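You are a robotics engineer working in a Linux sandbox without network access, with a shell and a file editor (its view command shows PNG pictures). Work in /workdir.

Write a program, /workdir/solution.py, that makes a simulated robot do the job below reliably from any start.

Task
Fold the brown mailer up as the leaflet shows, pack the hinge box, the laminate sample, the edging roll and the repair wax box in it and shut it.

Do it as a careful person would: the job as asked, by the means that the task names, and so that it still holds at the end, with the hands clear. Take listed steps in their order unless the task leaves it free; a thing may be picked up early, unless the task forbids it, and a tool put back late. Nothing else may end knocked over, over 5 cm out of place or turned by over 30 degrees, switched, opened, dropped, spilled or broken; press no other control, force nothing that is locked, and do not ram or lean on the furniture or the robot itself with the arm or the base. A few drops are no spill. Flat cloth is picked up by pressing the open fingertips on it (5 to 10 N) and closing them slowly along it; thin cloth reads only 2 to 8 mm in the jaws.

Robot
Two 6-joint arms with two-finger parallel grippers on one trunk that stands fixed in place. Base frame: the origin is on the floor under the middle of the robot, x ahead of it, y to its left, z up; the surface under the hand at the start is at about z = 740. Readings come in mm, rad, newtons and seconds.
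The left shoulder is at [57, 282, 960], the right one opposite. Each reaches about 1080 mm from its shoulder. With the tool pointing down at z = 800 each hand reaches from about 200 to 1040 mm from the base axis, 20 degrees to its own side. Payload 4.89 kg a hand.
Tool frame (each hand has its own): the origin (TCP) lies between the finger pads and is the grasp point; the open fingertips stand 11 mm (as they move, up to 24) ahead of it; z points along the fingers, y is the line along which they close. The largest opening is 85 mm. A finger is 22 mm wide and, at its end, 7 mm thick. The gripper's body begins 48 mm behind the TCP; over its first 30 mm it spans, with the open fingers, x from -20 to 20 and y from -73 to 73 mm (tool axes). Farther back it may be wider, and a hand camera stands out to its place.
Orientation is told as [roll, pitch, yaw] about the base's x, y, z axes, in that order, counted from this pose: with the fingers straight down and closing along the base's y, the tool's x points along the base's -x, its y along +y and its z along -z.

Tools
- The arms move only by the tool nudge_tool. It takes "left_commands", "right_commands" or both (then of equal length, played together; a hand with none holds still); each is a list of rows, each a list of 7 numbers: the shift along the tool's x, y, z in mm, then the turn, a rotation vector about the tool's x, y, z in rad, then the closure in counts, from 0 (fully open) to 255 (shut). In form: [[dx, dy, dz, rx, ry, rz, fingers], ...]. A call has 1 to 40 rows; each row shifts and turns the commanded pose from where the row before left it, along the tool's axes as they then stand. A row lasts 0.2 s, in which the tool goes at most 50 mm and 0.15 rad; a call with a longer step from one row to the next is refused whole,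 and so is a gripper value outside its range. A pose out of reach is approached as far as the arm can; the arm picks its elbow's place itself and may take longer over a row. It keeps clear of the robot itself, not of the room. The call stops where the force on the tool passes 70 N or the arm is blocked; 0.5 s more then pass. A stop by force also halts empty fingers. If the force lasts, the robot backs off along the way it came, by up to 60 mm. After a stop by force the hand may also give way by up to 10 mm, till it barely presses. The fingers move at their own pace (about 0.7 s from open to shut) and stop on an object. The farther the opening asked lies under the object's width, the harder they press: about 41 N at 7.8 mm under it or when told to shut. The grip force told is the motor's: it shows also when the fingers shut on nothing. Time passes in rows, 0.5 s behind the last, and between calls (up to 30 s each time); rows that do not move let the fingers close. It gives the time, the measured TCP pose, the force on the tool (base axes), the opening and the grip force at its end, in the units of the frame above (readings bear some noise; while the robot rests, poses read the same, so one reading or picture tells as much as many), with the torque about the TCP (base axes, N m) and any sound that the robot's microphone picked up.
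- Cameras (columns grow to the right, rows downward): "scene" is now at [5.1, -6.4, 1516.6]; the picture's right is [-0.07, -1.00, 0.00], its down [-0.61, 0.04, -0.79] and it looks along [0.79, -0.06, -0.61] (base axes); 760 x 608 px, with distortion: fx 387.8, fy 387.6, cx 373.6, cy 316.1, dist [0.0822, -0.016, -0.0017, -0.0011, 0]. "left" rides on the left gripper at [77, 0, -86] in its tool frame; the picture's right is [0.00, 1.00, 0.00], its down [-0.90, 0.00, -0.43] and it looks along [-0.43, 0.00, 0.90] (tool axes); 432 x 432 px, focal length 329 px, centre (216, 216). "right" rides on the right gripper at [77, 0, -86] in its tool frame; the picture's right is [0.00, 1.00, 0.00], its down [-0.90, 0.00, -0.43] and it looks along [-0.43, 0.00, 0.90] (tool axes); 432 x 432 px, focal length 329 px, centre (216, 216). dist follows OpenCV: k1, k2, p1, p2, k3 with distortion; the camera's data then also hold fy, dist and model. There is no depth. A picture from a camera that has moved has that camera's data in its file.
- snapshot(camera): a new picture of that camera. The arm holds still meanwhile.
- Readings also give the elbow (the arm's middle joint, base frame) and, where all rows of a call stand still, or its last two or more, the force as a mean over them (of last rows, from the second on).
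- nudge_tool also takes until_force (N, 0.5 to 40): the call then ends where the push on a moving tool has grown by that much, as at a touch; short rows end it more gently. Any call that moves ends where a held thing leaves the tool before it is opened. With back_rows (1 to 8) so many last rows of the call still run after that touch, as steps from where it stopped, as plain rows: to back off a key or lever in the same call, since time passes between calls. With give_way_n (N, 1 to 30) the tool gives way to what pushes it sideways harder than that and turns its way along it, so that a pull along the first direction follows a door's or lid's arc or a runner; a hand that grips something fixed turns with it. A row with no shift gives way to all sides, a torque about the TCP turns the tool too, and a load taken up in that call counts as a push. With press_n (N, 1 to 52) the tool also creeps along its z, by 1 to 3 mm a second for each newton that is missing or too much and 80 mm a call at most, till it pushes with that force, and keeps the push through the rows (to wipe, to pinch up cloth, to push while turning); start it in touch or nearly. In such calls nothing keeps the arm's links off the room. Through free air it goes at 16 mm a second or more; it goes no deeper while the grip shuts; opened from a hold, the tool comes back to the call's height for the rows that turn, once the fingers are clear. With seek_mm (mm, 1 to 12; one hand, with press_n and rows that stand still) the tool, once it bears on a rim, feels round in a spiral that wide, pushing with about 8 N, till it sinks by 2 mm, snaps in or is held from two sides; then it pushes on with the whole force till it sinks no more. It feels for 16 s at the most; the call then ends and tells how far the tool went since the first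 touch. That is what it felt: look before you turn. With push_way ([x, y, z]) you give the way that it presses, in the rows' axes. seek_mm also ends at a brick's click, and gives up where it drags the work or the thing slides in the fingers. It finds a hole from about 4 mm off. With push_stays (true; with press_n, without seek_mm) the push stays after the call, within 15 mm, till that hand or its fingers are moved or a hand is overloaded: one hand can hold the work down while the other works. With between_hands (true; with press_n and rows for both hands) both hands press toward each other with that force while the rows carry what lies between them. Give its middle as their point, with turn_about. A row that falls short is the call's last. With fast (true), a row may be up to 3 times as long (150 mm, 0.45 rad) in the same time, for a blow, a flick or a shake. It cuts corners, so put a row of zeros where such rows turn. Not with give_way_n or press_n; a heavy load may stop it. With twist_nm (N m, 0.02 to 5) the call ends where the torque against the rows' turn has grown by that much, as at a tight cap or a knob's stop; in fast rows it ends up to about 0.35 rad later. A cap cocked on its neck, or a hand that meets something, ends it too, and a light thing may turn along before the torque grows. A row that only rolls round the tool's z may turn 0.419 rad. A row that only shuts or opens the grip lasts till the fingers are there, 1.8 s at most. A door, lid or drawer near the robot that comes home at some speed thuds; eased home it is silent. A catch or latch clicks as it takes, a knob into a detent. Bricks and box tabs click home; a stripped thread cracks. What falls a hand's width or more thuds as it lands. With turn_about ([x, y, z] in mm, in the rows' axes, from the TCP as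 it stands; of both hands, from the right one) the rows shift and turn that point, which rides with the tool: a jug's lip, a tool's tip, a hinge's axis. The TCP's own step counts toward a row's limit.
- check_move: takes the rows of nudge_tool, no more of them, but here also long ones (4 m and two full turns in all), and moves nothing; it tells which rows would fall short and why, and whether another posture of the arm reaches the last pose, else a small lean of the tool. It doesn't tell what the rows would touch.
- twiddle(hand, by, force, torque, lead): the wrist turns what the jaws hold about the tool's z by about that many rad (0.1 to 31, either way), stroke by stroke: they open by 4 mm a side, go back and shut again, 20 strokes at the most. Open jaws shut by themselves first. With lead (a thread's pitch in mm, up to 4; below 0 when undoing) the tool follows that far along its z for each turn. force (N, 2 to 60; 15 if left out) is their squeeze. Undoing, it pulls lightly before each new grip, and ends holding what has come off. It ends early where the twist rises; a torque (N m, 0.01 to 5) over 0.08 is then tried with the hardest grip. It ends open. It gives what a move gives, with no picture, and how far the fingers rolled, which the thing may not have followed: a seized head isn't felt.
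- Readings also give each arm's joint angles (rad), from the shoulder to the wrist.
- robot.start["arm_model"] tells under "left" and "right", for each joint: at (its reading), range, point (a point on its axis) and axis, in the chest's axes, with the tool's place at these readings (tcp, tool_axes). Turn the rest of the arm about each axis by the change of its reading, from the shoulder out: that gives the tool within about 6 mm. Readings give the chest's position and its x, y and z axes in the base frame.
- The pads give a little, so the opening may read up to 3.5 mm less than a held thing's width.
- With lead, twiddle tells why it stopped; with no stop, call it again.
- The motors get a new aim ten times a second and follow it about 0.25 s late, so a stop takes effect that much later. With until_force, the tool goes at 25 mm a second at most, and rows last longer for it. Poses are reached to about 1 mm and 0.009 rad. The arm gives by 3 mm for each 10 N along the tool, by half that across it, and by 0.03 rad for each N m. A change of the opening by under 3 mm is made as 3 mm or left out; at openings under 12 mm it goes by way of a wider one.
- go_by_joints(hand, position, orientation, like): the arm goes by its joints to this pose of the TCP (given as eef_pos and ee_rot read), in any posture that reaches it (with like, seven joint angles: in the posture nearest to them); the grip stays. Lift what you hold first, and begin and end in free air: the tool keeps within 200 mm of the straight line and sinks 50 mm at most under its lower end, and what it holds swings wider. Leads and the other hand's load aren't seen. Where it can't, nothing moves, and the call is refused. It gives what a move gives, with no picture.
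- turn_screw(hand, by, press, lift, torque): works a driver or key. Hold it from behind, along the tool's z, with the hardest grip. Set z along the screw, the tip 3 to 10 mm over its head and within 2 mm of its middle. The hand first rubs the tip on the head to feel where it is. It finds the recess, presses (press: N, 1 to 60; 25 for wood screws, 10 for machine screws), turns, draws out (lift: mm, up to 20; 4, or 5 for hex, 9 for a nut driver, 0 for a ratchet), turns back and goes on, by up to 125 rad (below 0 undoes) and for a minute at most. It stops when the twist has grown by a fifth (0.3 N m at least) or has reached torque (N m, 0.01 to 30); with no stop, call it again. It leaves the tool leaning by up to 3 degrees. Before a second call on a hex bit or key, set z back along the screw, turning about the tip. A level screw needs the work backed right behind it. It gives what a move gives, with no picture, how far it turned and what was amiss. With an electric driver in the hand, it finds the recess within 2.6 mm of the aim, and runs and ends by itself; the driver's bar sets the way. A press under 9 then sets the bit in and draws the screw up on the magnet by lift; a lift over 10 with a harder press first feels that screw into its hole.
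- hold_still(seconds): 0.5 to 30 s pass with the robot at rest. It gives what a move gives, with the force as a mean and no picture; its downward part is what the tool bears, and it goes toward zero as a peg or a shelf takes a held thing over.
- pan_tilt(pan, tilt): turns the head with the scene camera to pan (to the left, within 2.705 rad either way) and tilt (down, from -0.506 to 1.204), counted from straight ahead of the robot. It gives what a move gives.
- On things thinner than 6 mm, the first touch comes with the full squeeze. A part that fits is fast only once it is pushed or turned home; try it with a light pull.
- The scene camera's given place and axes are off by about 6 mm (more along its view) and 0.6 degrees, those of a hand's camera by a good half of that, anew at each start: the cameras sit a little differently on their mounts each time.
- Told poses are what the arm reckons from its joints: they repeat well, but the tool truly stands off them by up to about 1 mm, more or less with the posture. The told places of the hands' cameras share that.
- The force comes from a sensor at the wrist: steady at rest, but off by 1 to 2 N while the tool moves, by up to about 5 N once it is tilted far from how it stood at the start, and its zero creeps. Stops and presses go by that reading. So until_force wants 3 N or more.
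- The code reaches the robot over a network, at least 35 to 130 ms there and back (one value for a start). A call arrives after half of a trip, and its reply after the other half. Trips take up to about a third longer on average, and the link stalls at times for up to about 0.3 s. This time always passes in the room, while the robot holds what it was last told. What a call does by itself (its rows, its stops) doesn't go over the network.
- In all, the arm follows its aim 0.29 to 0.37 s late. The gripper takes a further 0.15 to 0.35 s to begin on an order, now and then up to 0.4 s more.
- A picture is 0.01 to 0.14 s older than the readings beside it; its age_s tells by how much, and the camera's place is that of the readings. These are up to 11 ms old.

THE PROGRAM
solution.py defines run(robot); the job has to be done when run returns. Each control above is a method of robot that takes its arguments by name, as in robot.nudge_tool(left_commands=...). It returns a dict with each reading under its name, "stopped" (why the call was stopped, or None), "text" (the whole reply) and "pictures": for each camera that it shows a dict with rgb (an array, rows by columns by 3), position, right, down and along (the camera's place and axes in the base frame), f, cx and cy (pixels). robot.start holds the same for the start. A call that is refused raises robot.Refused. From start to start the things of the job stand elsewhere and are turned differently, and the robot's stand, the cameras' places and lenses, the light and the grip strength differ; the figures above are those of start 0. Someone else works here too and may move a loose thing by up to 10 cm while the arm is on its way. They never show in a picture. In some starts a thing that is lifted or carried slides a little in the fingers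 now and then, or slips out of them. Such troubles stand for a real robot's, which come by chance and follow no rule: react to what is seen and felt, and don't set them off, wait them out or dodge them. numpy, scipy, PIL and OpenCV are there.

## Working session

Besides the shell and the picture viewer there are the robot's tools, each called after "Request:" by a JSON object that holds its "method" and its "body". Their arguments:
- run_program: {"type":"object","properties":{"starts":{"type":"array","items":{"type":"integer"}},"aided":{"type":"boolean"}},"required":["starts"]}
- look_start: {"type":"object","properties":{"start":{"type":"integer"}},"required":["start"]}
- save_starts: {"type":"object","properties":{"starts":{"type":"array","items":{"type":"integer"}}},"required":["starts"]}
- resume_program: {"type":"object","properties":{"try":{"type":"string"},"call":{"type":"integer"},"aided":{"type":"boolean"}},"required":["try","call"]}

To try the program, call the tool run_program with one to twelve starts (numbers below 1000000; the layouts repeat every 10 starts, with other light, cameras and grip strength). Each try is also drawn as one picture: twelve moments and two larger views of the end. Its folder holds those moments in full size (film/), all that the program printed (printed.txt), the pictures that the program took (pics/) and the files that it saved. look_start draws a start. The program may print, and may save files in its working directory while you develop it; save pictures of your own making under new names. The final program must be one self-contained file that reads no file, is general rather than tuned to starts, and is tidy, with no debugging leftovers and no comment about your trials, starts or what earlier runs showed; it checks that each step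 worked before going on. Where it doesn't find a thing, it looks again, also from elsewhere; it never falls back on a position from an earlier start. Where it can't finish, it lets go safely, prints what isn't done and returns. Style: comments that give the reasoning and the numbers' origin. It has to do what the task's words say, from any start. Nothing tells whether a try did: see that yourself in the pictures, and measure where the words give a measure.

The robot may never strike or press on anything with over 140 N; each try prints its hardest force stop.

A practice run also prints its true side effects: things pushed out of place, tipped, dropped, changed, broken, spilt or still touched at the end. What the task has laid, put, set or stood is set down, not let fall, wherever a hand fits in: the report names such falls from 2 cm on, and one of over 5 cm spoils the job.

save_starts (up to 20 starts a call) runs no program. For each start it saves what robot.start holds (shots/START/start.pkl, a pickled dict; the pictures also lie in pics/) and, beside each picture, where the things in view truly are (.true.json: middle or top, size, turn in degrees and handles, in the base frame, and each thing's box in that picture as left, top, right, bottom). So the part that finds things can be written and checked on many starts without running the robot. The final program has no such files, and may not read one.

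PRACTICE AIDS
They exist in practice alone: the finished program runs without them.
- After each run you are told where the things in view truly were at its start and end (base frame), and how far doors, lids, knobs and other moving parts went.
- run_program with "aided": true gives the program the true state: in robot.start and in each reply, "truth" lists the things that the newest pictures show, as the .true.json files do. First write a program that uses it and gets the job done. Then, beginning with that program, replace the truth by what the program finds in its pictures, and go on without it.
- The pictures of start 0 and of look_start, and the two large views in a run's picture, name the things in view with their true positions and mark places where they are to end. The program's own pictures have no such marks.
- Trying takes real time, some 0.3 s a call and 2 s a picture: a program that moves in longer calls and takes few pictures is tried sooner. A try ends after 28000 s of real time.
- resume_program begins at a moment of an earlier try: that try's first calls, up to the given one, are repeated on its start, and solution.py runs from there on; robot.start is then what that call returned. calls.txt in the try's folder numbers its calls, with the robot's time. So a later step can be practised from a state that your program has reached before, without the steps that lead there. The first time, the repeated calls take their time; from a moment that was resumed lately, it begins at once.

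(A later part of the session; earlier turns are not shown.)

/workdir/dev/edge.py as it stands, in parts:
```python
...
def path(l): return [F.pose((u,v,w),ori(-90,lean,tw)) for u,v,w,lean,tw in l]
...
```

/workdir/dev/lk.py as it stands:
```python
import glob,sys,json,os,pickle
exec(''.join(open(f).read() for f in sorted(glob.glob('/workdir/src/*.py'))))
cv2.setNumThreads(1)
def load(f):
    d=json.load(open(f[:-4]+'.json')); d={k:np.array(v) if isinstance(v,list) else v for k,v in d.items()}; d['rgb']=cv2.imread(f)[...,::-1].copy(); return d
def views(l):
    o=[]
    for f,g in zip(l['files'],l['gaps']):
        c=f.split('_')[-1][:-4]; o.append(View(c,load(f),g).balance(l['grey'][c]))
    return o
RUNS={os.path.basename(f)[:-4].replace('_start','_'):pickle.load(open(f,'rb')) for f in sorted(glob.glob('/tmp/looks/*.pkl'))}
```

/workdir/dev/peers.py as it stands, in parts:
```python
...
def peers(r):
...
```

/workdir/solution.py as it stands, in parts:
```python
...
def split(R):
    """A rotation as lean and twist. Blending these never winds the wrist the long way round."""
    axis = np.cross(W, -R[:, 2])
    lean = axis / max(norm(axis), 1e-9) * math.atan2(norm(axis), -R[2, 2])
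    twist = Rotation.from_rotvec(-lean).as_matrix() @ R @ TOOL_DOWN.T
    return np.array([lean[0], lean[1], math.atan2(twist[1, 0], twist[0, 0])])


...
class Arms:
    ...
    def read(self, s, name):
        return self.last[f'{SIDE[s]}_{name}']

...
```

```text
truly, parts that move: brown mailer right inner wall turns from 90 (shut) to 0 (open) degrees: 0 at the start, 0 to 100 on the way, 86.4 at the end; brown mailer right wall top turns from 90 (shut) to 0 (open) degrees: 0 at the start, 0 to 94.7 on the way, 93 at the end; brown mailer left front ear turns from 90 (shut) to 0 (open) degrees: -0 at the start, -78.9 to 158.7 on the way, 89.6 at the end; brown mailer right outer wall turns from 90 (shut) to 0 (open) degrees: 0 at the start, 0 to 90.4 on the way, 89.6 at the end; brown mailer right back ear turns from 90 (shut) to 0 (open) degrees: 0 at the start, -78.9 to 158.5 on the way, 89.6 at the end; brown mailer front wall turns from 90 (shut) to 0 (open) degrees: 0 at the start, -1.9 to 161.7 on the way, 89.6 at the end; brown mailer right front ear turns from 90 (shut) to 0 (open) degrees: -0 at the start, -75.7 to 158.4 on the way, 89.6 at the end; brown mailer right lid wing turns from 90 (shut) to 0 (open) degrees: 0 at the start, -15.4 to 161.3 on the way, 93.4 at the end
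The mailer is folded, packed and shut.

start 81: the program ran to its end; ended at 798 s after 452 calls; force stops 0; side effects: none; picture: runs/070_start81/film.png
truly, at the start (base frame, mm): brown mailer middle [753.0, -91.0, 741.0], turned -112.0 degrees; hinge box middle [892.0, 211.0, 749.0], turned 38.0 degrees; brown mailer inside top [757.0, -93.0, 743.0], turned -112.0 degrees; laminate sample middle [969.0, -405.0, 749.0], turned -93.0 degrees; edging roll middle [825.0, -462.0, 749.0], turned -170.0 degrees; repair wax box middle [750.0, 348.0, 748.0], turned 64.0 degrees; brown mailer right inner wall middle [678.0, -281.0, 741.0], turned to 0.0 degrees (shut 90.0, open 0.0); brown mailer right wall top middle [690.0, -249.0, 741.0], turned to 0.0 degrees (shut 90.0, open 0.0); brown mailer right outer wall middle [703.0, -217.0, 741.0], turned to 0.0 degrees (shut 90.0, open 0.0); brown mailer right back ear middle [793.0, -246.0, 741.0], turned to 0.0 degrees (shut 90.0, open 0.0); brown mailer right front ear middle [618.0, -176.0, 741.0], turned to -0.0 degrees (shut 90.0, open 0.0); brown mailer right lid wing middle [888.0, -270.0, 741.0], turned to 0.0 degrees (shut 90.0, open 0.0); brown mailer left front ear middle [714.0, 63.0, 741.0], turned to -0.0 degrees (shut 90.0, open 0.0); brown mailer front wall middle [665.0, -56.0, 741.0], turned to 0.0 degrees (shut 90.0, open 0.0); brown mailer back wall middle [842.0, -127.0, 741.0], turned to -0.0 degrees (shut 90.0, open 0.0); brown mailer left outer wall middle [804.0, 34.0, 741.0], turned to 0.0 degrees (shut 90.0, open 0.0)
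truly, at the end (base frame, mm): brown mailer middle [702.0, -82.0, 741.0], turned -89.0 degrees; hinge box middle [737.0, -42.0, 752.0], turned -88.0 degrees; brown mailer inside top [706.0, -82.0, 743.0], turned -89.0 degrees; laminate sample middle [739.0, -125.0, 752.0], turned -88.0 degrees; edging roll middle [683.0, -117.0, 752.0], turned -169.0 degrees; repair wax box middle [679.0, -39.0, 751.0], turned 93.0 degrees; brown mailer left wall top middle [700.0, 18.0, 804.0], turned to 91.5 degrees (shut 90.0, open 0.0); brown mailer right wall top middle [705.0, -182.0, 804.0], turned to 91.4 degrees (shut 90.0, open 0.0); brown mailer left outer wall middle [700.0, 21.0, 773.0], turned to 89.6 degrees (shut 90.0, open 0.0); brown mailer left lid wing middle [700.0, 9.0, 779.0], turned to 92.8 degrees (shut 90.0, open 0.0); brown mailer right outer wall middle [705.0, -186.0, 773.0], turned to 89.6 degrees (shut 90.0, open 0.0); brown mailer right lid wing middle [705.0, -173.0, 779.0], turned to 91.7 degrees (shut 90.0, open 0.0); brown mailer right inner wall middle [705.0, -178.0, 773.0], turned to 87.9 degrees (shut 90.0, open 0.0); brown mailer lid middle [703.0, -82.0, 802.0], turned to 91.1 degrees (shut 90.0, open 0.0); brown mailer tuck flap middle [641.0, -84.0, 772.0], turned to 88.5 degrees (shut 90.0, open 0.0); brown mailer front wall middle [638.0, -84.0, 773.0], turned to 89.3 degrees (shut 90.0, open 0.0)
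truly, parts that move: brown mailer right inner wall turns from 90 (shut) to 0 (open) degrees: 0 at the start, 0 to 109 on the way, 87.9 at the end; brown mailer right wall top turns from 90 (shut) to 0 (open) degrees: 0 at the start, 0 to 94 on the way, 91.4 at the end; brown mailer right outer wall turns from 90 (shut) to 0 (open) degrees: 0 at the start, 0 to 90.4 on the way, 89.6 at the end; brown mailer right back ear turns from 90 (shut) to 0 (open) degrees: 0 at the start, -78.9 to 158.9 on the way, 89.6 at the end; brown mailer right front ear turns from 90 (shut) to 0 (open) degrees: -0 at the start, -77.1 to 158.1 on the way, 89.6 at the end; brown mailer right lid wing turns from 90 (shut) to 0 (open) degrees: 0 at the start, -15.1 to 158.9 on the way, 91.7 at the end; brown mailer left front ear turns from 90 (shut) to 0 (open) degrees: -0 at the start, -78.9 to 159.6 on the way, 89.6 at the end; brown mailer front wall turns from 90 (shut) to 0 (open) degrees: 0 at the start, -1.9 to 161.7 on the way, 89.3 at the end
The laminate sample slipped out of the fingers.
Trying again: the panel "lid" stands at only 85 degrees.
The mailer is folded, packed and shut.

start 82: the program ran to its end; ended at 785 s after 427 calls; force stops 0; side effects: none; picture: runs/070_start82/film.png
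truly, at the start (base frame, mm): brown mailer middle [762.0, -21.0, 741.0], turned -123.0 degrees; hinge box middle [907.0, 308.0, 749.0], turned -68.0 degrees; brown mailer inside top [766.0, -23.0, 743.0], turned -123.0 degrees; laminate sample middle [806.0, -443.0, 749.0], turned -57.0 degrees; edging roll middle [721.0, -332.0, 749.0], turned -97.0 degrees; repair wax box middle [638.0, 191.0, 748.0], turned 31.0 degrees; brown mailer right inner wall middle [650.0, -191.0, 741.0], turned to 0.0 degrees (shut 90.0, open 0.0); brown mailer right wall top middle [669.0, -162.0, 741.0], turned to 0.0 degrees (shut 90.0, open 0.0); brown mailer right outer wall middle [688.0, -133.0, 741.0], turned to 0.0 degrees (shut 90.0, open 0.0); brown mailer right front ear middle [613.0, -76.0, 741.0], turned to -0.0 degrees (shut 90.0, open 0.0); brown mailer left front ear middle [754.0, 139.0, 741.0], turned to -0.0 degrees (shut 90.0, open 0.0); brown mailer right back ear middle [770.0, -180.0, 741.0], turned to 0.0 degrees (shut 90.0, open 0.0); brown mailer left inner wall middle [875.0, 150.0, 741.0], turned to 0.0 degrees (shut 90.0, open 0.0); brown mailer left wall top middle [856.0, 121.0, 741.0], turned to 0.0 degrees (shut 90.0, open 0.0); brown mailer left outer wall middle [837.0, 92.0, 741.0], turned to 0.0 degrees (shut 90.0, open 0.0); brown mailer front wall middle [683.0, 32.0, 741.0], turned to 0.0 degrees (shut 90.0, open 0.0)
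truly, at the end (base frame, mm): brown mailer middle [655.0, -27.0, 741.0], turned -89.0 degrees; hinge box middle [689.0, 12.0, 752.0], turned -89.0 degrees; brown mailer inside top [659.0, -27.0, 743.0], turned -89.0 degrees; laminate sample middle [691.0, -71.0, 752.0], turned 91.0 degrees; edging roll middle [635.0, -60.0, 752.0], turned -97.0 degrees; repair wax box middle [634.0, 20.0, 751.0], turned 92.0 degrees; brown mailer left wall top middle [655.0, 73.0, 804.0], turned to 91.7 degrees (shut 90.0, open 0.0); brown mailer right wall top middle [656.0, -127.0, 804.0], turned to 92.1 degrees (shut 90.0, open 0.0); brown mailer left outer wall middle [654.0, 76.0, 773.0], turned to 89.6 degrees (shut 90.0, open 0.0); brown mailer right outer wall middle [656.0, -131.0, 773.0], turned to 89.6 degrees (shut 90.0, open 0.0); brown mailer left lid wing middle [655.0, 64.0, 779.0], turned to 92.9 degrees (shut 90.0, open 0.0); brown mailer left inner wall middle [655.0, 69.0, 773.0], turned to 87.7 degrees (shut 90.0, open 0.0); brown mailer right lid wing middle [657.0, -118.0, 779.0], turned to 93.3 degrees (shut 90.0, open 0.0); brown mailer right inner wall middle [656.0, -124.0, 773.0], turned to 87.3 degrees (shut 90.0, open 0.0); brown mailer lid middle [656.0, -27.0, 802.0], turned to 91.5 degrees (shut 90.0, open 0.0); brown mailer tuck flap middle [594.0, -28.0, 772.0], turned to 88.1 degrees (shut 90.0, open 0.0)
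truly, parts that move: brown mailer right inner wall turns from 90 (shut) to 0 (open) degrees: 0 at the start, 0 to 102.9 on the way, 87.3 at the end; brown mailer right wall top turns from 90 (shut) to 0 (open) degrees: 0 at the start, 0 to 94 on the way, 92.1 at the end; brown mailer right outer wall turns from 90 (shut) to 0 (open) degrees: 0 at the start, 0 to 90.4 on the way, 89.6 at the end; brown mailer right front ear turns from 90 (shut) to 0 (open) degrees: -0 at the start, -77.2 to 159.5 on the way, 89.6 at the end; brown mailer left front ear turns from 90 (shut) to 0 (open) degrees: -0 at the start, -78.9 to 159.7 on the way, 89.6 at the end; brown mailer right back ear turns from 90 (shut) to 0 (open) degrees: 0 at the start, -78.9 to 157.7 on the way, 89.6 at the end; brown mailer left inner wall turns from 90 (shut) to 0 (open) degrees: 0 at the start, 0 to 111.3 on the way, 87.7 at the end; brown mailer left wall top turns from 90 (shut) to 0 (open) degrees: 0 at the start, 0 to 94 on the way, 91.7 at the end
The mailer is folded, packed and shut.

start 84: the program ran to its end; ended at 713 s after 399 calls; force stops 0; side effects: none; picture: runs/070_start84/film.png
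truly, at the start (base frame, mm): brown mailer middle [745.0, 28.0, 741.0], turned -101.0 degrees; hinge box middle [750.0, 361.0, 749.0], turned -165.0 degrees; brown mailer inside top [749.0, 28.0, 743.0], turned -101.0 degrees; laminate sample middle [797.0, -330.0, 749.0], turned -84.0 degrees; edging roll middle [701.0, -380.0, 749.0], turned 41.0 degrees; repair wax box middle [930.0, 274.0, 748.0], turned 171.0 degrees; brown mailer left front ear middle [678.0, 173.0, 741.0], turned to -0.0 degrees (shut 90.0, open 0.0); brown mailer left wall top middle [778.0, 195.0, 741.0], turned to 0.0 degrees (shut 90.0, open 0.0); brown mailer left inner wall middle [784.0, 229.0, 741.0], turned to 0.0 degrees (shut 90.0, open 0.0); brown mailer left outer wall middle [771.0, 161.0, 741.0], turned to 0.0 degrees (shut 90.0, open 0.0); brown mailer front wall middle [652.0, 47.0, 741.0], turned to 0.0 degrees (shut 90.0, open 0.0); brown mailer left back ear middle [862.0, 137.0, 741.0], turned to 0.0 degrees (shut 90.0, open 0.0); brown mailer right front ear middle [628.0, -80.0, 741.0], turned to -0.0 degrees (shut 90.0, open 0.0); brown mailer right inner wall middle [706.0, -172.0, 741.0], turned to 0.0 degrees (shut 90.0, open 0.0); brown mailer right wall top middle [713.0, -138.0, 741.0], turned to 0.0 degrees (shut 90.0, open 0.0); brown mailer back wall middle [839.0, 10.0, 741.0], turned to -0.0 degrees (shut 90.0, open 0.0)
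truly, at the end (base frame, mm): brown mailer left wall top middle [698.0, 126.0, 804.0], turned to 92.4 degrees (shut 90.0, open 0.0); brown mailer right wall top middle [708.0, -74.0, 804.0], turned to 92.2 degrees (shut 90.0, open 0.0); brown mailer right outer wall middle [708.0, -78.0, 773.0], turned to 89.6 degrees (shut 90.0, open 0.0); brown mailer left outer wall middle [698.0, 129.0, 773.0], turned to 89.6 degrees (shut 90.0, open 0.0); brown mailer left lid wing middle [699.0, 117.0, 779.0], turned to 91.8 degrees (shut 90.0, open 0.0); brown mailer right inner wall middle [708.0, -71.0, 773.0], turned to 87.2 degrees (shut 90.0, open 0.0); brown mailer right lid wing middle [708.0, -65.0, 779.0], turned to 93.4 degrees (shut 90.0, open 0.0); brown mailer left inner wall middle [699.0, 122.0, 773.0], turned to 87.0 degrees (shut 90.0, open 0.0); brown mailer lid middle [704.0, 26.0, 802.0], turned to 91.3 degrees (shut 90.0, open 0.0); brown mailer tuck flap middle [642.0, 23.0, 772.0], turned to 88.3 degrees (shut 90.0, open 0.0); brown mailer front wall middle [639.0, 23.0, 773.0], turned to 89.5 degrees (shut 90.0, open 0.0); brown mailer back wall middle [767.0, 29.0, 773.0], turned to 90.9 degrees (shut 90.0, open 0.0); leaflet middle [1100.0, 406.0, 873.0], turned -88.0 degrees
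truly, parts that move: brown mailer left front ear turns from 90 (shut) to 0 (open) degrees: -0 at the start, -78.9 to 159.6 on the way, 89.6 at the end; brown mailer left wall top turns from 90 (shut) to 0 (open) degrees: 0 at the start, 0 to 93.9 on the way, 92.4 at the end; brown mailer left inner wall turns from 90 (shut) to 0 (open) degrees: 0 at the start, 0 to 112.7 on the way, 87 at the end; brown mailer left outer wall turns from 90 (shut) to 0 (open) degrees: 0 at the start, 0 to 90.5 on the way, 89.6 at the end; brown mailer front wall turns from 90 (shut) to 0 (open) degrees: 0 at the start, -1.9 to 161.7 on the way, 89.5 at the end; brown mailer left back ear turns from 90 (shut) to 0 (open) degrees: 0 at the start, -78.9 to 156.9 on the way, 89.6 at the end; brown mailer right front ear turns from 90 (shut) to 0 (open) degrees: -0 at the start, -78.1 to 158.7 on the way, 89.6 at the end; brown mailer right inner wall turns from 90 (shut) to 0 (open) degrees: 0 at the start, 0 to 102.3 on the way, 87.2 at the end
The mailer is folded, packed and shut.

start 85: the program ran to its end; ended at 733 s after 395 calls; force stops 0; side effects: none; picture: runs/070_start85/film.png
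truly, at the start (base frame, mm): brown mailer middle [734.0, -28.0, 741.0], turned -91.0 degrees; hinge box middle [767.0, 327.0, 749.0], turned 34.0 degrees; brown mailer inside top [738.0, -28.0, 743.0], turned -91.0 degrees; laminate sample middle [781.0, -321.0, 749.0], turned -92.0 degrees; edging roll middle [647.0, -285.0, 749.0], turned 45.0 degrees; repair wax box middle [648.0, 302.0, 748.0], turned -20.0 degrees; brown mailer right front ear middle [638.0, -156.0, 741.0], turned to -0.0 degrees (shut 90.0, open 0.0); brown mailer right wall top middle [732.0, -198.0, 741.0], turned to 0.0 degrees (shut 90.0, open 0.0); brown mailer right inner wall middle [731.0, -232.0, 741.0], turned to 0.0 degrees (shut 90.0, open 0.0); brown mailer right outer wall middle [732.0, -163.0, 741.0], turned to 0.0 degrees (shut 90.0, open 0.0); brown mailer front wall middle [638.0, -27.0, 741.0], turned to 0.0 degrees (shut 90.0, open 0.0); brown mailer right back ear middle [826.0, -158.0, 741.0], turned to 0.0 degrees (shut 90.0, open 0.0); brown mailer left front ear middle [641.0, 102.0, 741.0], turned to -0.0 degrees (shut 90.0, open 0.0); brown mailer back wall middle [829.0, -29.0, 741.0], turned to -0.0 degrees (shut 90.0, open 0.0); brown mailer left wall top middle [736.0, 142.0, 741.0], turned to 0.0 degrees (shut 90.0, open 0.0); brown mailer left inner wall middle [736.0, 176.0, 741.0], turned to 0.0 degrees (shut 90.0, open 0.0)
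truly, at the end (base frame, mm): brown mailer left wall top middle [654.0, 117.0, 804.0], turned to 91.7 degrees (shut 90.0, open 0.0); brown mailer right wall top middle [653.0, -83.0, 804.0], turned to 91.5 degrees (shut 90.0, open 0.0); brown mailer left outer wall middle [654.0, 121.0, 773.0], turned to 89.6 degrees (shut 90.0, open 0.0); brown mailer left inner wall middle [654.0, 113.0, 773.0], turned to 87.6 degrees (shut 90.0, open 0.0); brown mailer left lid wing middle [654.0, 107.0, 779.0], turned to 94.6 degrees (shut 90.0, open 0.0); brown mailer right outer wall middle [653.0, -86.0, 773.0], turned to 89.6 degrees (shut 90.0, open 0.0); brown mailer right lid wing middle [654.0, -74.0, 779.0], turned to 91.3 degrees (shut 90.0, open 0.0); brown mailer right inner wall middle [653.0, -79.0, 773.0], turned to 87.8 degrees (shut 90.0, open 0.0); brown mailer lid middle [654.0, 17.0, 802.0], turned to 91.3 degrees (shut 90.0, open 0.0); brown mailer tuck flap middle [592.0, 17.0, 772.0], turned to 88.3 degrees (shut 90.0, open 0.0); brown mailer front wall middle [589.0, 17.0, 773.0], turned to 89.5 degrees (shut 90.0, open 0.0); brown mailer back wall middle [717.0, 17.0, 773.0], turned to 90.8 degrees (shut 90.0, open 0.0); leaflet middle [1052.0, 395.0, 873.0], turned -91.0 degrees
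truly, parts that move: brown mailer right front ear turns from 90 (shut) to 0 (open) degrees: -0 at the start, -75.1 to 156.7 on the way, 89.6 at the end; brown mailer right wall top turns from 90 (shut) to 0 (open) degrees: 0 at the start, 0 to 94 on the way, 91.5 at the end; brown mailer right inner wall turns from 90 (shut) to 0 (open) degrees: 0 at the start, 0 to 108.3 on the way, 87.8 at the end; brown mailer right outer wall turns from 90 (shut) to 0 (open) degrees: 0 at the start, 0 to 90.4 on the way, 89.6 at the end; brown mailer front wall turns from 90 (shut) to 0 (open) degrees: 0 at the start, -1.8 to 161.6 on the way, 89.5 at the end; brown mailer right back ear turns from 90 (shut) to 0 (open) degrees: 0 at the start, -78.9 to 158 on the way, 89.6 at the end; brown mailer left front ear turns from 90 (shut) to 0 (open) degrees: -0 at the start, -78.9 to 159.6 on the way, 89.6 at the end; brown mailer back wall turns from 90 (shut) to 0 (open) degrees: -0 at the start, -0.6 to 161.7 on the way, 90.8 at the end
The mailer is folded, packed and shut.

start 86: the program ran to its end; ended at 752 s after 421 calls; force stops 0; side effects: none; picture: runs/070_start86/film.png
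truly, at the start (base frame, mm): brown mailer middle [717.0, 27.0, 741.0], turned -103.0 degrees; hinge box middle [700.0, 378.0, 749.0], turned 67.0 degrees; brown mailer inside top [721.0, 26.0, 743.0], turned -103.0 degrees; laminate sample middle [778.0, -335.0, 749.0], turned 136.0 degrees; edging roll middle [846.0, -241.0, 749.0], turned 57.0 degrees; repair wax box middle [884.0, 230.0, 748.0], turned 13.0 degrees; brown mailer left front ear middle [655.0, 173.0, 741.0], turned to -0.0 degrees (shut 90.0, open 0.0); brown mailer left inner wall middle [764.0, 225.0, 741.0], turned to 0.0 degrees (shut 90.0, open 0.0); brown mailer left wall top middle [756.0, 192.0, 741.0], turned to 0.0 degrees (shut 90.0, open 0.0); brown mailer left outer wall middle [748.0, 158.0, 741.0], turned to 0.0 degrees (shut 90.0, open 0.0); brown mailer right inner wall middle [670.0, -172.0, 741.0], turned to 0.0 degrees (shut 90.0, open 0.0); brown mailer right wall top middle [678.0, -139.0, 741.0], turned to 0.0 degrees (shut 90.0, open 0.0); brown mailer right front ear middle [596.0, -77.0, 741.0], turned to -0.0 degrees (shut 90.0, open 0.0); brown mailer front wall middle [624.0, 49.0, 741.0], turned to 0.0 degrees (shut 90.0, open 0.0); brown mailer left back ear middle [838.0, 130.0, 741.0], turned to 0.0 degrees (shut 90.0, open 0.0); brown mailer right outer wall middle [686.0, -105.0, 741.0], turned to 0.0 degrees (shut 90.0, open 0.0)
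truly, at the end (base frame, mm): brown mailer middle [652.0, 22.0, 741.0], turned -90.0 degrees; brown mailer left wall top middle [652.0, 122.0, 804.0], turned to 91.6 degrees (shut 90.0, open 0.0); brown mailer right wall top middle [653.0, -78.0, 804.0], turned to 93.0 degrees (shut 90.0, open 0.0); brown mailer left outer wall middle [652.0, 126.0, 773.0], turned to 89.6 degrees (shut 90.0, open 0.0); brown mailer right outer wall middle [653.0, -81.0, 773.0], turned to 89.6 degrees (shut 90.0, open 0.0); brown mailer left lid wing middle [652.0, 113.0, 779.0], turned to 92.6 degrees (shut 90.0, open 0.0); brown mailer left inner wall middle [652.0, 119.0, 773.0], turned to 87.7 degrees (shut 90.0, open 0.0); brown mailer right lid wing middle [653.0, -69.0, 779.0], turned to 92.4 degrees (shut 90.0, open 0.0); brown mailer right inner wall middle [653.0, -74.0, 773.0], turned to 86.4 degrees (shut 90.0, open 0.0); brown mailer lid middle [653.0, 22.0, 802.0], turned to 91.2 degrees (shut 90.0, open 0.0); brown mailer tuck flap middle [591.0, 22.0, 772.0], turned to 88.4 degrees (shut 90.0, open 0.0); brown mailer front wall middle [588.0, 22.0, 773.0], turned to 89.4 degrees (shut 90.0, open 0.0); brown mailer back wall middle [716.0, 22.0, 773.0], turned to 90.9 degrees (shut 90.0, open 0.0); leaflet middle [1053.0, 398.0, 873.0], turned -91.0 degrees
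truly, parts that move: brown mailer left front ear turns from 90 (shut) to 0 (open) degrees: -0 at the start, -78.9 to 158.6 on the way, 89.6 at the end; brown mailer left inner wall turns from 90 (shut) to 0 (open) degrees: 0 at the start, 0 to 110.7 on the way, 87.7 at the end; brown mailer left wall top turns from 90 (shut) to 0 (open) degrees: 0 at the start, 0 to 94 on the way, 91.6 at the end; brown mailer left outer wall turns from 90 (shut) to 0 (open) degrees: 0 at the start, 0 to 90.4 on the way, 89.6 at the end; brown mailer right inner wall turns from 90 (shut) to 0 (open) degrees: 0 at the start, 0 to 109.3 on the way, 86.4 at the end; brown mailer right wall top turns from 90 (shut) to 0 (open) degrees: 0 at the start, 0 to 94.2 on the way, 93 at the end; brown mailer right front ear turns from 90 (shut) to 0 (open) degrees: -0 at the start, -75.9 to 158.7 on the way, 89.6 at the end; brown mailer front wall turns from 90 (shut) to 0 (open) degrees: 0 at the start, -2 to 161.6 on the way, 89.4 at the end
The mailer is folded, packed and shut.

start 87: the program ran to its end; ended at 685 s after 383 calls; force stops 0; side effects: none; picture: runs/070_start87/film.png
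truly, at the start (base frame, mm): brown mailer middle [734.0, 18.0, 741.0], turned -83.0 degrees; hinge box middle [859.0, 376.0, 749.0], turned -54.0 degrees; brown mailer inside top [738.0, 19.0, 743.0], turned -83.0 degrees; laminate sample middle [687.0, -276.0, 749.0], turned 160.0 degrees; edging roll middle [808.0, -338.0, 749.0], turned 38.0 degrees; repair wax box middle [718.0, 317.0, 748.0], turned -7.0 degrees; brown mailer left inner wall middle [710.0, 221.0, 741.0], turned to 0.0 degrees (shut 90.0, open 0.0); brown mailer left wall top middle [714.0, 187.0, 741.0], turned to 0.0 degrees (shut 90.0, open 0.0); brown mailer left outer wall middle [718.0, 152.0, 741.0], turned to 0.0 degrees (shut 90.0, open 0.0); brown mailer left front ear middle [625.0, 135.0, 741.0], turned to -0.0 degrees (shut 90.0, open 0.0); brown mailer left back ear middle [812.0, 157.0, 741.0], turned to 0.0 degrees (shut 90.0, open 0.0); brown mailer front wall middle [639.0, 7.0, 741.0], turned to 0.0 degrees (shut 90.0, open 0.0); brown mailer right front ear middle [656.0, -121.0, 741.0], turned to -0.0 degrees (shut 90.0, open 0.0); brown mailer left lid wing middle [910.0, 155.0, 741.0], turned to 0.0 degrees (shut 90.0, open 0.0); brown mailer back wall middle [829.0, 29.0, 741.0], turned to -0.0 degrees (shut 90.0, open 0.0); brown mailer right outer wall middle [750.0, -116.0, 741.0], turned to 0.0 degrees (shut 90.0, open 0.0)
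truly, at the end (base frame, mm): brown mailer left wall top middle [646.0, 124.0, 804.0], turned to 91.5 degrees (shut 90.0, open 0.0); brown mailer right wall top middle [657.0, -76.0, 804.0], turned to 93.2 degrees (shut 90.0, open 0.0); brown mailer left outer wall middle [646.0, 127.0, 773.0], turned to 89.6 degrees (shut 90.0, open 0.0); brown mailer right outer wall middle [657.0, -79.0, 773.0], turned to 89.6 degrees (shut 90.0, open 0.0); brown mailer left lid wing middle [647.0, 115.0, 779.0], turned to 92.7 degrees (shut 90.0, open 0.0); brown mailer left inner wall middle [646.0, 120.0, 773.0], turned to 87.9 degrees (shut 90.0, open 0.0); brown mailer right lid wing middle [656.0, -67.0, 779.0], turned to 92.9 degrees (shut 90.0, open 0.0); brown mailer right inner wall middle [656.0, -72.0, 773.0], turned to 86.2 degrees (shut 90.0, open 0.0); brown mailer lid middle [652.0, 24.0, 802.0], turned to 91.3 degrees (shut 90.0, open 0.0); brown mailer tuck flap middle [590.0, 21.0, 772.0], turned to 88.3 degrees (shut 90.0, open 0.0); brown mailer front wall middle [587.0, 21.0, 773.0], turned to 89.5 degrees (shut 90.0, open 0.0); brown mailer back wall middle [715.0, 27.0, 773.0], turned to 90.8 degrees (shut 90.0, open 0.0)
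truly, parts that move: brown mailer left inner wall turns from 90 (shut) to 0 (open) degrees: 0 at the start, 0 to 111.7 on the way, 87.9 at the end; brown mailer left wall top turns from 90 (shut) to 0 (open) degrees: 0 at the start, 0 to 94 on the way, 91.5 at the end; brown mailer left outer wall turns from 90 (shut) to 0 (open) degrees: 0 at the start, 0 to 90.4 on the way, 89.6 at the end; brown mailer left front ear turns from 90 (shut) to 0 (open) degrees: -0 at the start, -78.9 to 158.4 on the way, 89.6 at the end; brown mailer left back ear turns from 90 (shut) to 0 (open) degrees: 0 at the start, -78.9 to 158.1 on the way, 89.6 at the end; brown mailer front wall turns from 90 (shut) to 0 (open) degrees: 0 at the start, -2 to 161.8 on the way, 89.5 at the end; brown mailer right front ear turns from 90 (shut) to 0 (open) degrees: -0 at the start, -77 to 159.3 on the way, 89.6 at the end; brown mailer left lid wing turns from 90 (shut) to 0 (open) degrees: 0 at the start, 0 to 160.4 on the way, 92.7 at the end
The mailer is folded, packed and shut.

start 88: the program ran to its end; ended at 942 s after 536 calls; force stops 0; side effects: none; picture: runs/070_start88/film.png
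truly, at the start (base frame, mm): brown mailer middle [877.0, -80.0, 741.0], turned 132.0 degrees; hinge box middle [694.0, 195.0, 749.0], turned 69.0 degrees; brown mailer inside top [874.0, -83.0, 743.0], turned 132.0 degrees; laminate sample middle [847.0, -392.0, 749.0], turned -133.0 degrees; edging roll middle [740.0, -442.0, 749.0], turned 10.0 degrees; repair wax box middle [801.0, 174.0, 748.0], turned 15.0 degrees; brown mailer tuck flap middle [667.0, -266.0, 741.0], turned to -0.0 degrees (shut 90.0, open 0.0); brown mailer lid middle [735.0, -206.0, 741.0], turned to 0.0 degrees (shut 90.0, open 0.0); brown mailer right lid wing middle [657.0, -120.0, 741.0], turned to 0.0 degrees (shut 90.0, open 0.0); brown mailer right inner wall middle [741.0, 73.0, 741.0], turned to 0.0 degrees (shut 90.0, open 0.0); brown mailer left lid wing middle [810.0, -293.0, 741.0], turned to 0.0 degrees (shut 90.0, open 0.0); brown mailer right wall top middle [764.0, 47.0, 741.0], turned to 0.0 degrees (shut 90.0, open 0.0)
truly, at the end (base frame, mm): brown mailer middle [655.0, -74.0, 741.0], turned -90.0 degrees; hinge box middle [688.0, -34.0, 752.0], turned -90.0 degrees; brown mailer inside top [659.0, -74.0, 743.0], turned -90.0 degrees; laminate sample middle [693.0, -120.0, 752.0], turned -89.0 degrees; edging roll middle [636.0, -107.0, 752.0], turned 11.0 degrees; repair wax box middle [632.0, -29.0, 751.0], turned 92.0 degrees; brown mailer left wall top middle [655.0, 26.0, 804.0], turned to 91.5 degrees (shut 90.0, open 0.0); brown mailer right wall top middle [656.0, -174.0, 804.0], turned to 91.5 degrees (shut 90.0, open 0.0); brown mailer left outer wall middle [655.0, 30.0, 773.0], turned to 89.6 degrees (shut 90.0, open 0.0); brown mailer right outer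 wall middle [656.0, -177.0, 773.0], turned to 89.6 degrees (shut 90.0, open 0.0); brown mailer left lid wing middle [656.0, 17.0, 779.0], turned to 92.3 degrees (shut 90.0, open 0.0); brown mailer left inner wall middle [655.0, 22.0, 773.0], turned to 87.8 degrees (shut 90.0, open 0.0); brown mailer right lid wing middle [656.0, -165.0, 779.0], turned to 93.1 degrees (shut 90.0, open 0.0); brown mailer right inner wall middle [656.0, -170.0, 773.0], turned to 87.9 degrees (shut 90.0, open 0.0); brown mailer lid middle [656.0, -74.0, 802.0], turned to 91.3 degrees (shut 90.0, open 0.0); brown mailer tuck flap middle [594.0, -74.0, 772.0], turned to 88.2 degrees (shut 90.0, open 0.0)
truly, parts that move: brown mailer tuck flap turns from 90 (shut) to 0 (open) degrees: -0 at the start, -0 to 109.5 on the way, 88.2 at the end; brown mailer lid turns from 90 (shut) to 0 (open) degrees: 0 at the start, -51.6 to 91.3 on the way, 91.3 at the end; brown mailer right lid wing turns from 90 (shut) to 0 (open) degrees: 0 at the start, -15.7 to 160.8 on the way, 93.1 at the end; brown mailer right inner wall turns from 90 (shut) to 0 (open) degrees: 0 at the start, 0 to 109 on the way, 87.9 at the end; brown mailer left lid wing turns from 90 (shut) to 0 (open) degrees: 0 at the start, 0 to 159.3 on the way, 92.3 at the end; brown mailer right wall top turns from 90 (shut) to 0 (open) degrees: 0 at the start, 0 to 94.2 on the way, 91.5 at the end; brown mailer right outer wall turns from 90 (shut) to 0 (open) degrees: 0 at the start, 0 to 90.4 on the way, 89.6 at the end; brown mailer right back ear turns from 90 (shut) to 0 (open) degrees: 0 at the start, -78.9 to 154.2 on the way, 89.6 at the end
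The mailer is folded, packed and shut.

start 89: the program ran to its end; ended at 840 s after 481 calls; force stops 0; side effects: none; picture: runs/070_start89/film.png
truly, at the start (base frame, mm): brown mailer middle [774.0, -227.0, 741.0], turned 7.0 degrees; hinge box middle [718.0, 123.0, 749.0], turned -128.0 degrees; brown mailer inside top [773.0, -223.0, 743.0], turned 7.0 degrees; laminate sample middle [825.0, -482.0, 749.0], turned 9.0 degrees; edging roll middle [711.0, -457.0, 749.0], turned -171.0 degrees; repair wax box middle [764.0, 251.0, 748.0], turned 131.0 degrees; brown mailer left front ear middle [658.0, -337.0, 741.0], turned to -0.0 degrees (shut 90.0, open 0.0); brown mailer front wall middle [786.0, -322.0, 741.0], turned to 0.0 degrees (shut 90.0, open 0.0); brown mailer left outer wall middle [640.0, -244.0, 741.0], turned to -0.0 degrees (shut 90.0, open 0.0); brown mailer left wall top middle [605.0, -249.0, 741.0], turned to -0.0 degrees (shut 90.0, open 0.0); brown mailer left inner wall middle [571.0, -253.0, 741.0], turned to -0.0 degrees (shut 90.0, open 0.0); brown mailer left lid wing middle [634.0, -53.0, 741.0], turned to 0.0 degrees (shut 90.0, open 0.0); brown mailer tuck flap middle [738.0, 50.0, 741.0], turned to -0.0 degrees (shut 90.0, open 0.0); brown mailer right front ear middle [913.0, -304.0, 741.0], turned to -0.0 degrees (shut 90.0, open 0.0); brown mailer left back ear middle [634.0, -150.0, 741.0], turned to 0.0 degrees (shut 90.0, open 0.0); brown mailer lid middle [749.0, -39.0, 741.0], turned to 0.0 degrees (shut 90.0, open 0.0)
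truly, at the end (base frame, mm): brown mailer middle [653.0, -134.0, 741.0], turned -88.0 degrees; hinge box middle [688.0, -89.0, 752.0], turned 92.0 degrees; brown mailer inside top [657.0, -134.0, 743.0], turned -88.0 degrees; laminate sample middle [693.0, -180.0, 752.0], turned 92.0 degrees; edging roll middle [635.0, -169.0, 752.0], turned -169.0 degrees; repair wax box middle [633.0, -87.0, 751.0], turned 93.0 degrees; brown mailer left wall top middle [650.0, -34.0, 804.0], turned to 92.0 degrees (shut 90.0, open 0.0); brown mailer right wall top middle [656.0, -234.0, 804.0], turned to 92.5 degrees (shut 90.0, open 0.0); brown mailer left outer wall middle [650.0, -30.0, 773.0], turned to 89.6 degrees (shut 90.0, open 0.0); brown mailer right outer wall middle [657.0, -237.0, 773.0], turned to 89.6 degrees (shut 90.0, open 0.0); brown mailer left lid wing middle [650.0, -43.0, 779.0], turned to 92.0 degrees (shut 90.0, open 0.0); brown mailer left inner wall middle [650.0, -37.0, 773.0], turned to 87.3 degrees (shut 90.0, open 0.0); brown mailer right lid wing middle [656.0, -224.0, 779.0], turned to 93.2 degrees (shut 90.0, open 0.0); brown mailer right inner wall middle [656.0, -230.0, 773.0], turned to 86.9 degrees (shut 90.0, open 0.0); brown mailer lid middle [654.0, -134.0, 802.0], turned to 91.2 degrees (shut 90.0, open 0.0); brown mailer tuck flap middle [592.0, -136.0, 772.0], turned to 88.4 degrees (shut 90.0, open 0.0)
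truly, parts that move: brown mailer left front ear turns from 90 (shut) to 0 (open) degrees: -0 at the start, -78.9 to 160.1 on the way, 89.6 at the end; brown mailer front wall turns from 90 (shut) to 0 (open) degrees: 0 at the start, -1.9 to 161.8 on the way, 89.4 at the end; brown mailer left outer wall turns from 90 (shut) to 0 (open) degrees: -0 at the start, -0 to 90.4 on the way, 89.6 at the end; brown mailer left wall top turns from 90 (shut) to 0 (open) degrees: -0 at the start, -0 to 94 on the way, 92 at the end; brown mailer left inner wall turns from 90 (shut) to 0 (open) degrees: -0 at the start, -0 to 110.7 on the way, 87.3 at the end; brown mailer left lid wing turns from 90 (shut) to 0 (open) degrees: 0 at the start, 0 to 159.3 on the way, 92 at the end; brown mailer tuck flap turns from 90 (shut) to 0 (open) degrees: -0 at the start, -0 to 116.5 on the way, 88.4 at the end; brown mailer right front ear turns from 90 (shut) to 0 (open) degrees: -0 at the start, -75.9 to 156.7 on the way, 89.6 at the end
The mailer is folded, packed and shut.

start 93: the program ran to its end; ended at 784 s after 435 calls; force stops 0; side effects: none; picture: runs/070_start93/film.png
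truly, at the start (base frame, mm): brown mailer middle [749.0, -76.0, 741.0], turned -103.0 degrees; hinge box middle [742.0, 239.0, 749.0], turned -61.0 degrees; brown mailer inside top [753.0, -77.0, 743.0], turned -103.0 degrees; laminate sample middle [735.0, -385.0, 749.0], turned -33.0 degrees; edging roll middle [958.0, -440.0, 749.0], turned 101.0 degrees; repair wax box middle [966.0, 193.0, 748.0], turned 21.0 degrees; brown mailer left front ear middle [687.0, 71.0, 741.0], turned to -0.0 degrees (shut 90.0, open 0.0); brown mailer right inner wall middle [702.0, -275.0, 741.0], turned to 0.0 degrees (shut 90.0, open 0.0); brown mailer left inner wall middle [796.0, 122.0, 741.0], turned to 0.0 degrees (shut 90.0, open 0.0); brown mailer left wall top middle [788.0, 89.0, 741.0], turned to 0.0 degrees (shut 90.0, open 0.0); brown mailer right wall top middle [710.0, -242.0, 741.0], turned to 0.0 degrees (shut 90.0, open 0.0); brown mailer left outer wall middle [780.0, 55.0, 741.0], turned to 0.0 degrees (shut 90.0, open 0.0); brown mailer front wall middle [656.0, -54.0, 741.0], turned to 0.0 degrees (shut 90.0, open 0.0); brown mailer right outer wall middle [718.0, -208.0, 741.0], turned to 0.0 degrees (shut 90.0, open 0.0); brown mailer right front ear middle [627.0, -180.0, 741.0], turned to -0.0 degrees (shut 90.0, open 0.0); brown mailer right back ear middle [811.0, -223.0, 741.0], turned to 0.0 degrees (shut 90.0, open 0.0)
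truly, at the end (base frame, mm): brown mailer middle [706.0, -80.0, 741.0], turned -89.0 degrees; hinge box middle [740.0, -43.0, 752.0], turned -89.0 degrees; brown mailer inside top [710.0, -80.0, 743.0], turned -89.0 degrees; laminate sample middle [744.0, -126.0, 752.0], turned 91.0 degrees; edging roll middle [687.0, -115.0, 753.0], turned 102.0 degrees; repair wax box middle [684.0, -36.0, 751.0], turned 92.0 degrees; brown mailer left wall top middle [705.0, 20.0, 804.0], turned to 91.6 degrees (shut 90.0, open 0.0); brown mailer right wall top middle [708.0, -180.0, 804.0], turned to 91.9 degrees (shut 90.0, open 0.0); brown mailer left outer wall middle [704.0, 23.0, 773.0], turned to 89.6 degrees (shut 90.0, open 0.0); brown mailer left lid wing middle [705.0, 11.0, 779.0], turned to 91.6 degrees (shut 90.0, open 0.0); brown mailer right outer wall middle [708.0, -184.0, 773.0], turned to 89.6 degrees (shut 90.0, open 0.0); brown mailer left inner wall middle [705.0, 16.0, 773.0], turned to 87.8 degrees (shut 90.0, open 0.0); brown mailer right lid wing middle [708.0, -171.0, 779.0], turned to 92.1 degrees (shut 90.0, open 0.0); brown mailer right inner wall middle [708.0, -177.0, 773.0], turned to 87.4 degrees (shut 90.0, open 0.0); brown mailer lid middle [707.0, -80.0, 802.0], turned to 91.1 degrees (shut 90.0, open 0.0); brown mailer tuck flap middle [645.0, -81.0, 772.0], turned to 88.5 degrees (shut 90.0, open 0.0)
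truly, parts that move: brown mailer left front ear turns from 90 (shut) to 0 (open) degrees: -0 at the start, -78.9 to 159 on the way, 89.6 at the end; brown mailer right inner wall turns from 90 (shut) to 0 (open) degrees: 0 at the start, 0 to 107.7 on the way, 87.4 at the end; brown mailer left inner wall turns from 90 (shut) to 0 (open) degrees: 0 at the start, 0 to 115.5 on the way, 87.8 at the end; brown mailer left wall top turns from 90 (shut) to 0 (open) degrees: 0 at the start, 0 to 94 on the way, 91.6 at the end; brown mailer right wall top turns from 90 (shut) to 0 (open) degrees: 0 at the start, 0 to 94.1 on the way, 91.9 at the end; brown mailer left outer wall turns from 90 (shut) to 0 (open) degrees: 0 at the start, 0 to 90.4 on the way, 89.6 at the end; brown mailer front wall turns from 90 (shut) to 0 (open) degrees: 0 at the start, -1.9 to 161.6 on the way, 89.3 at the end; brown mailer right outer wall turns from 90 (shut) to 0 (open) degrees: 0 at the start, 0 to 90.4 on the way, 89.6 at the end
The mailer is folded, packed and shut.
```

```bash
cd /workdir && cmp solution.py keep/final_v5.py && cmp solution.py runs/070_start80/solution.py && echo same && python3 dev/replay.py '070_start*' && cat > /tmp/h.py <<'E'
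exec(open('/workdir/dev/peers.py').read().split('def one')[0])
ims=[]
def lab(im,t): return cv2.putText(np.ascontiguousarray(im),t,(5,20),0,0.6,(0,255,255),2)
for n in (75,54,84,85,86,87):
    j,s,b,v=list(peers(f'070_{n}'))[-1]; ims.append(lab(v.picture['rgb'][30:310,50:410,::-1],f'{n} {b}'))
fs=[f for f in sorted(glob.glob('/workdir/runs/070_start81/pics/*.png')) if 'scene' not in f]
for f in (fs[-3],fs[-1]): ims.append(lab(cv2.imread(f)[20:300,36:396],'81 '+os.path.basename(f)[:-4]))
cv2.imwrite('/tmp/m.png',np.vstack([np.hstack(ims[:4]),np.hstack(ims[4:])]))
E
python3 /tmp/h.py; grep -n -i "start [0-9]\|trial\|debug\|earlier run" solution.py
```

```text
same
('070_start81', 15, [])
343:    def score(trial):
344:        return sum(float((MAILER.mask(v, trial) * e).sum()) for v, e in zip(views, evidence))
```

View /tmp/m.png

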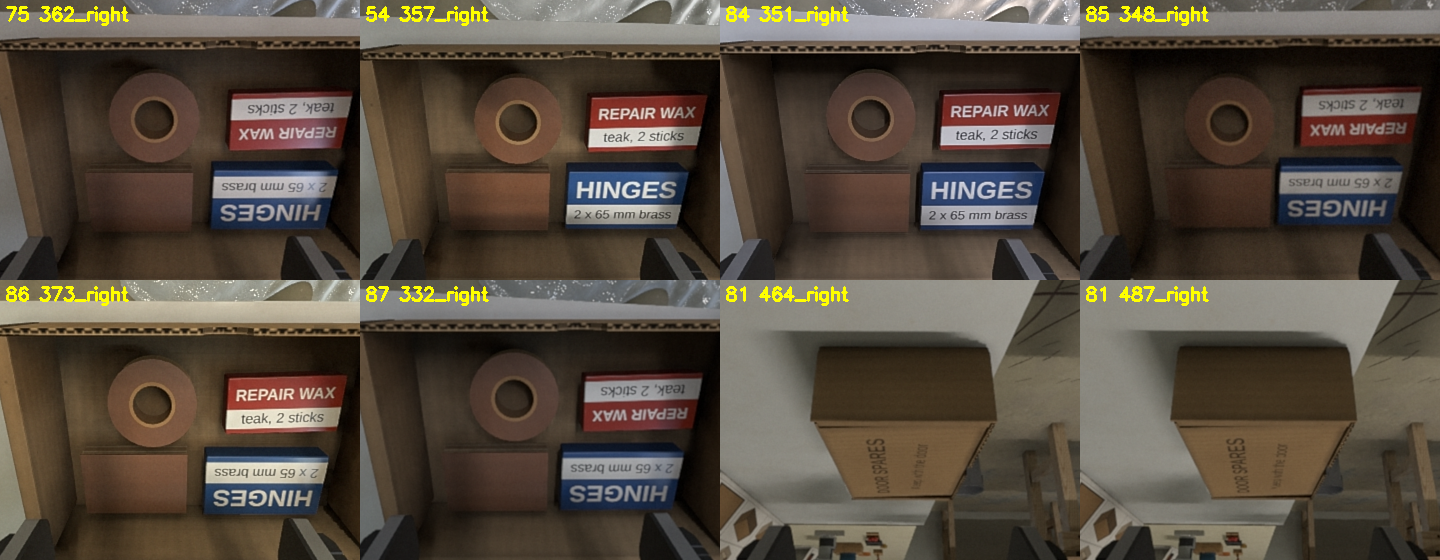

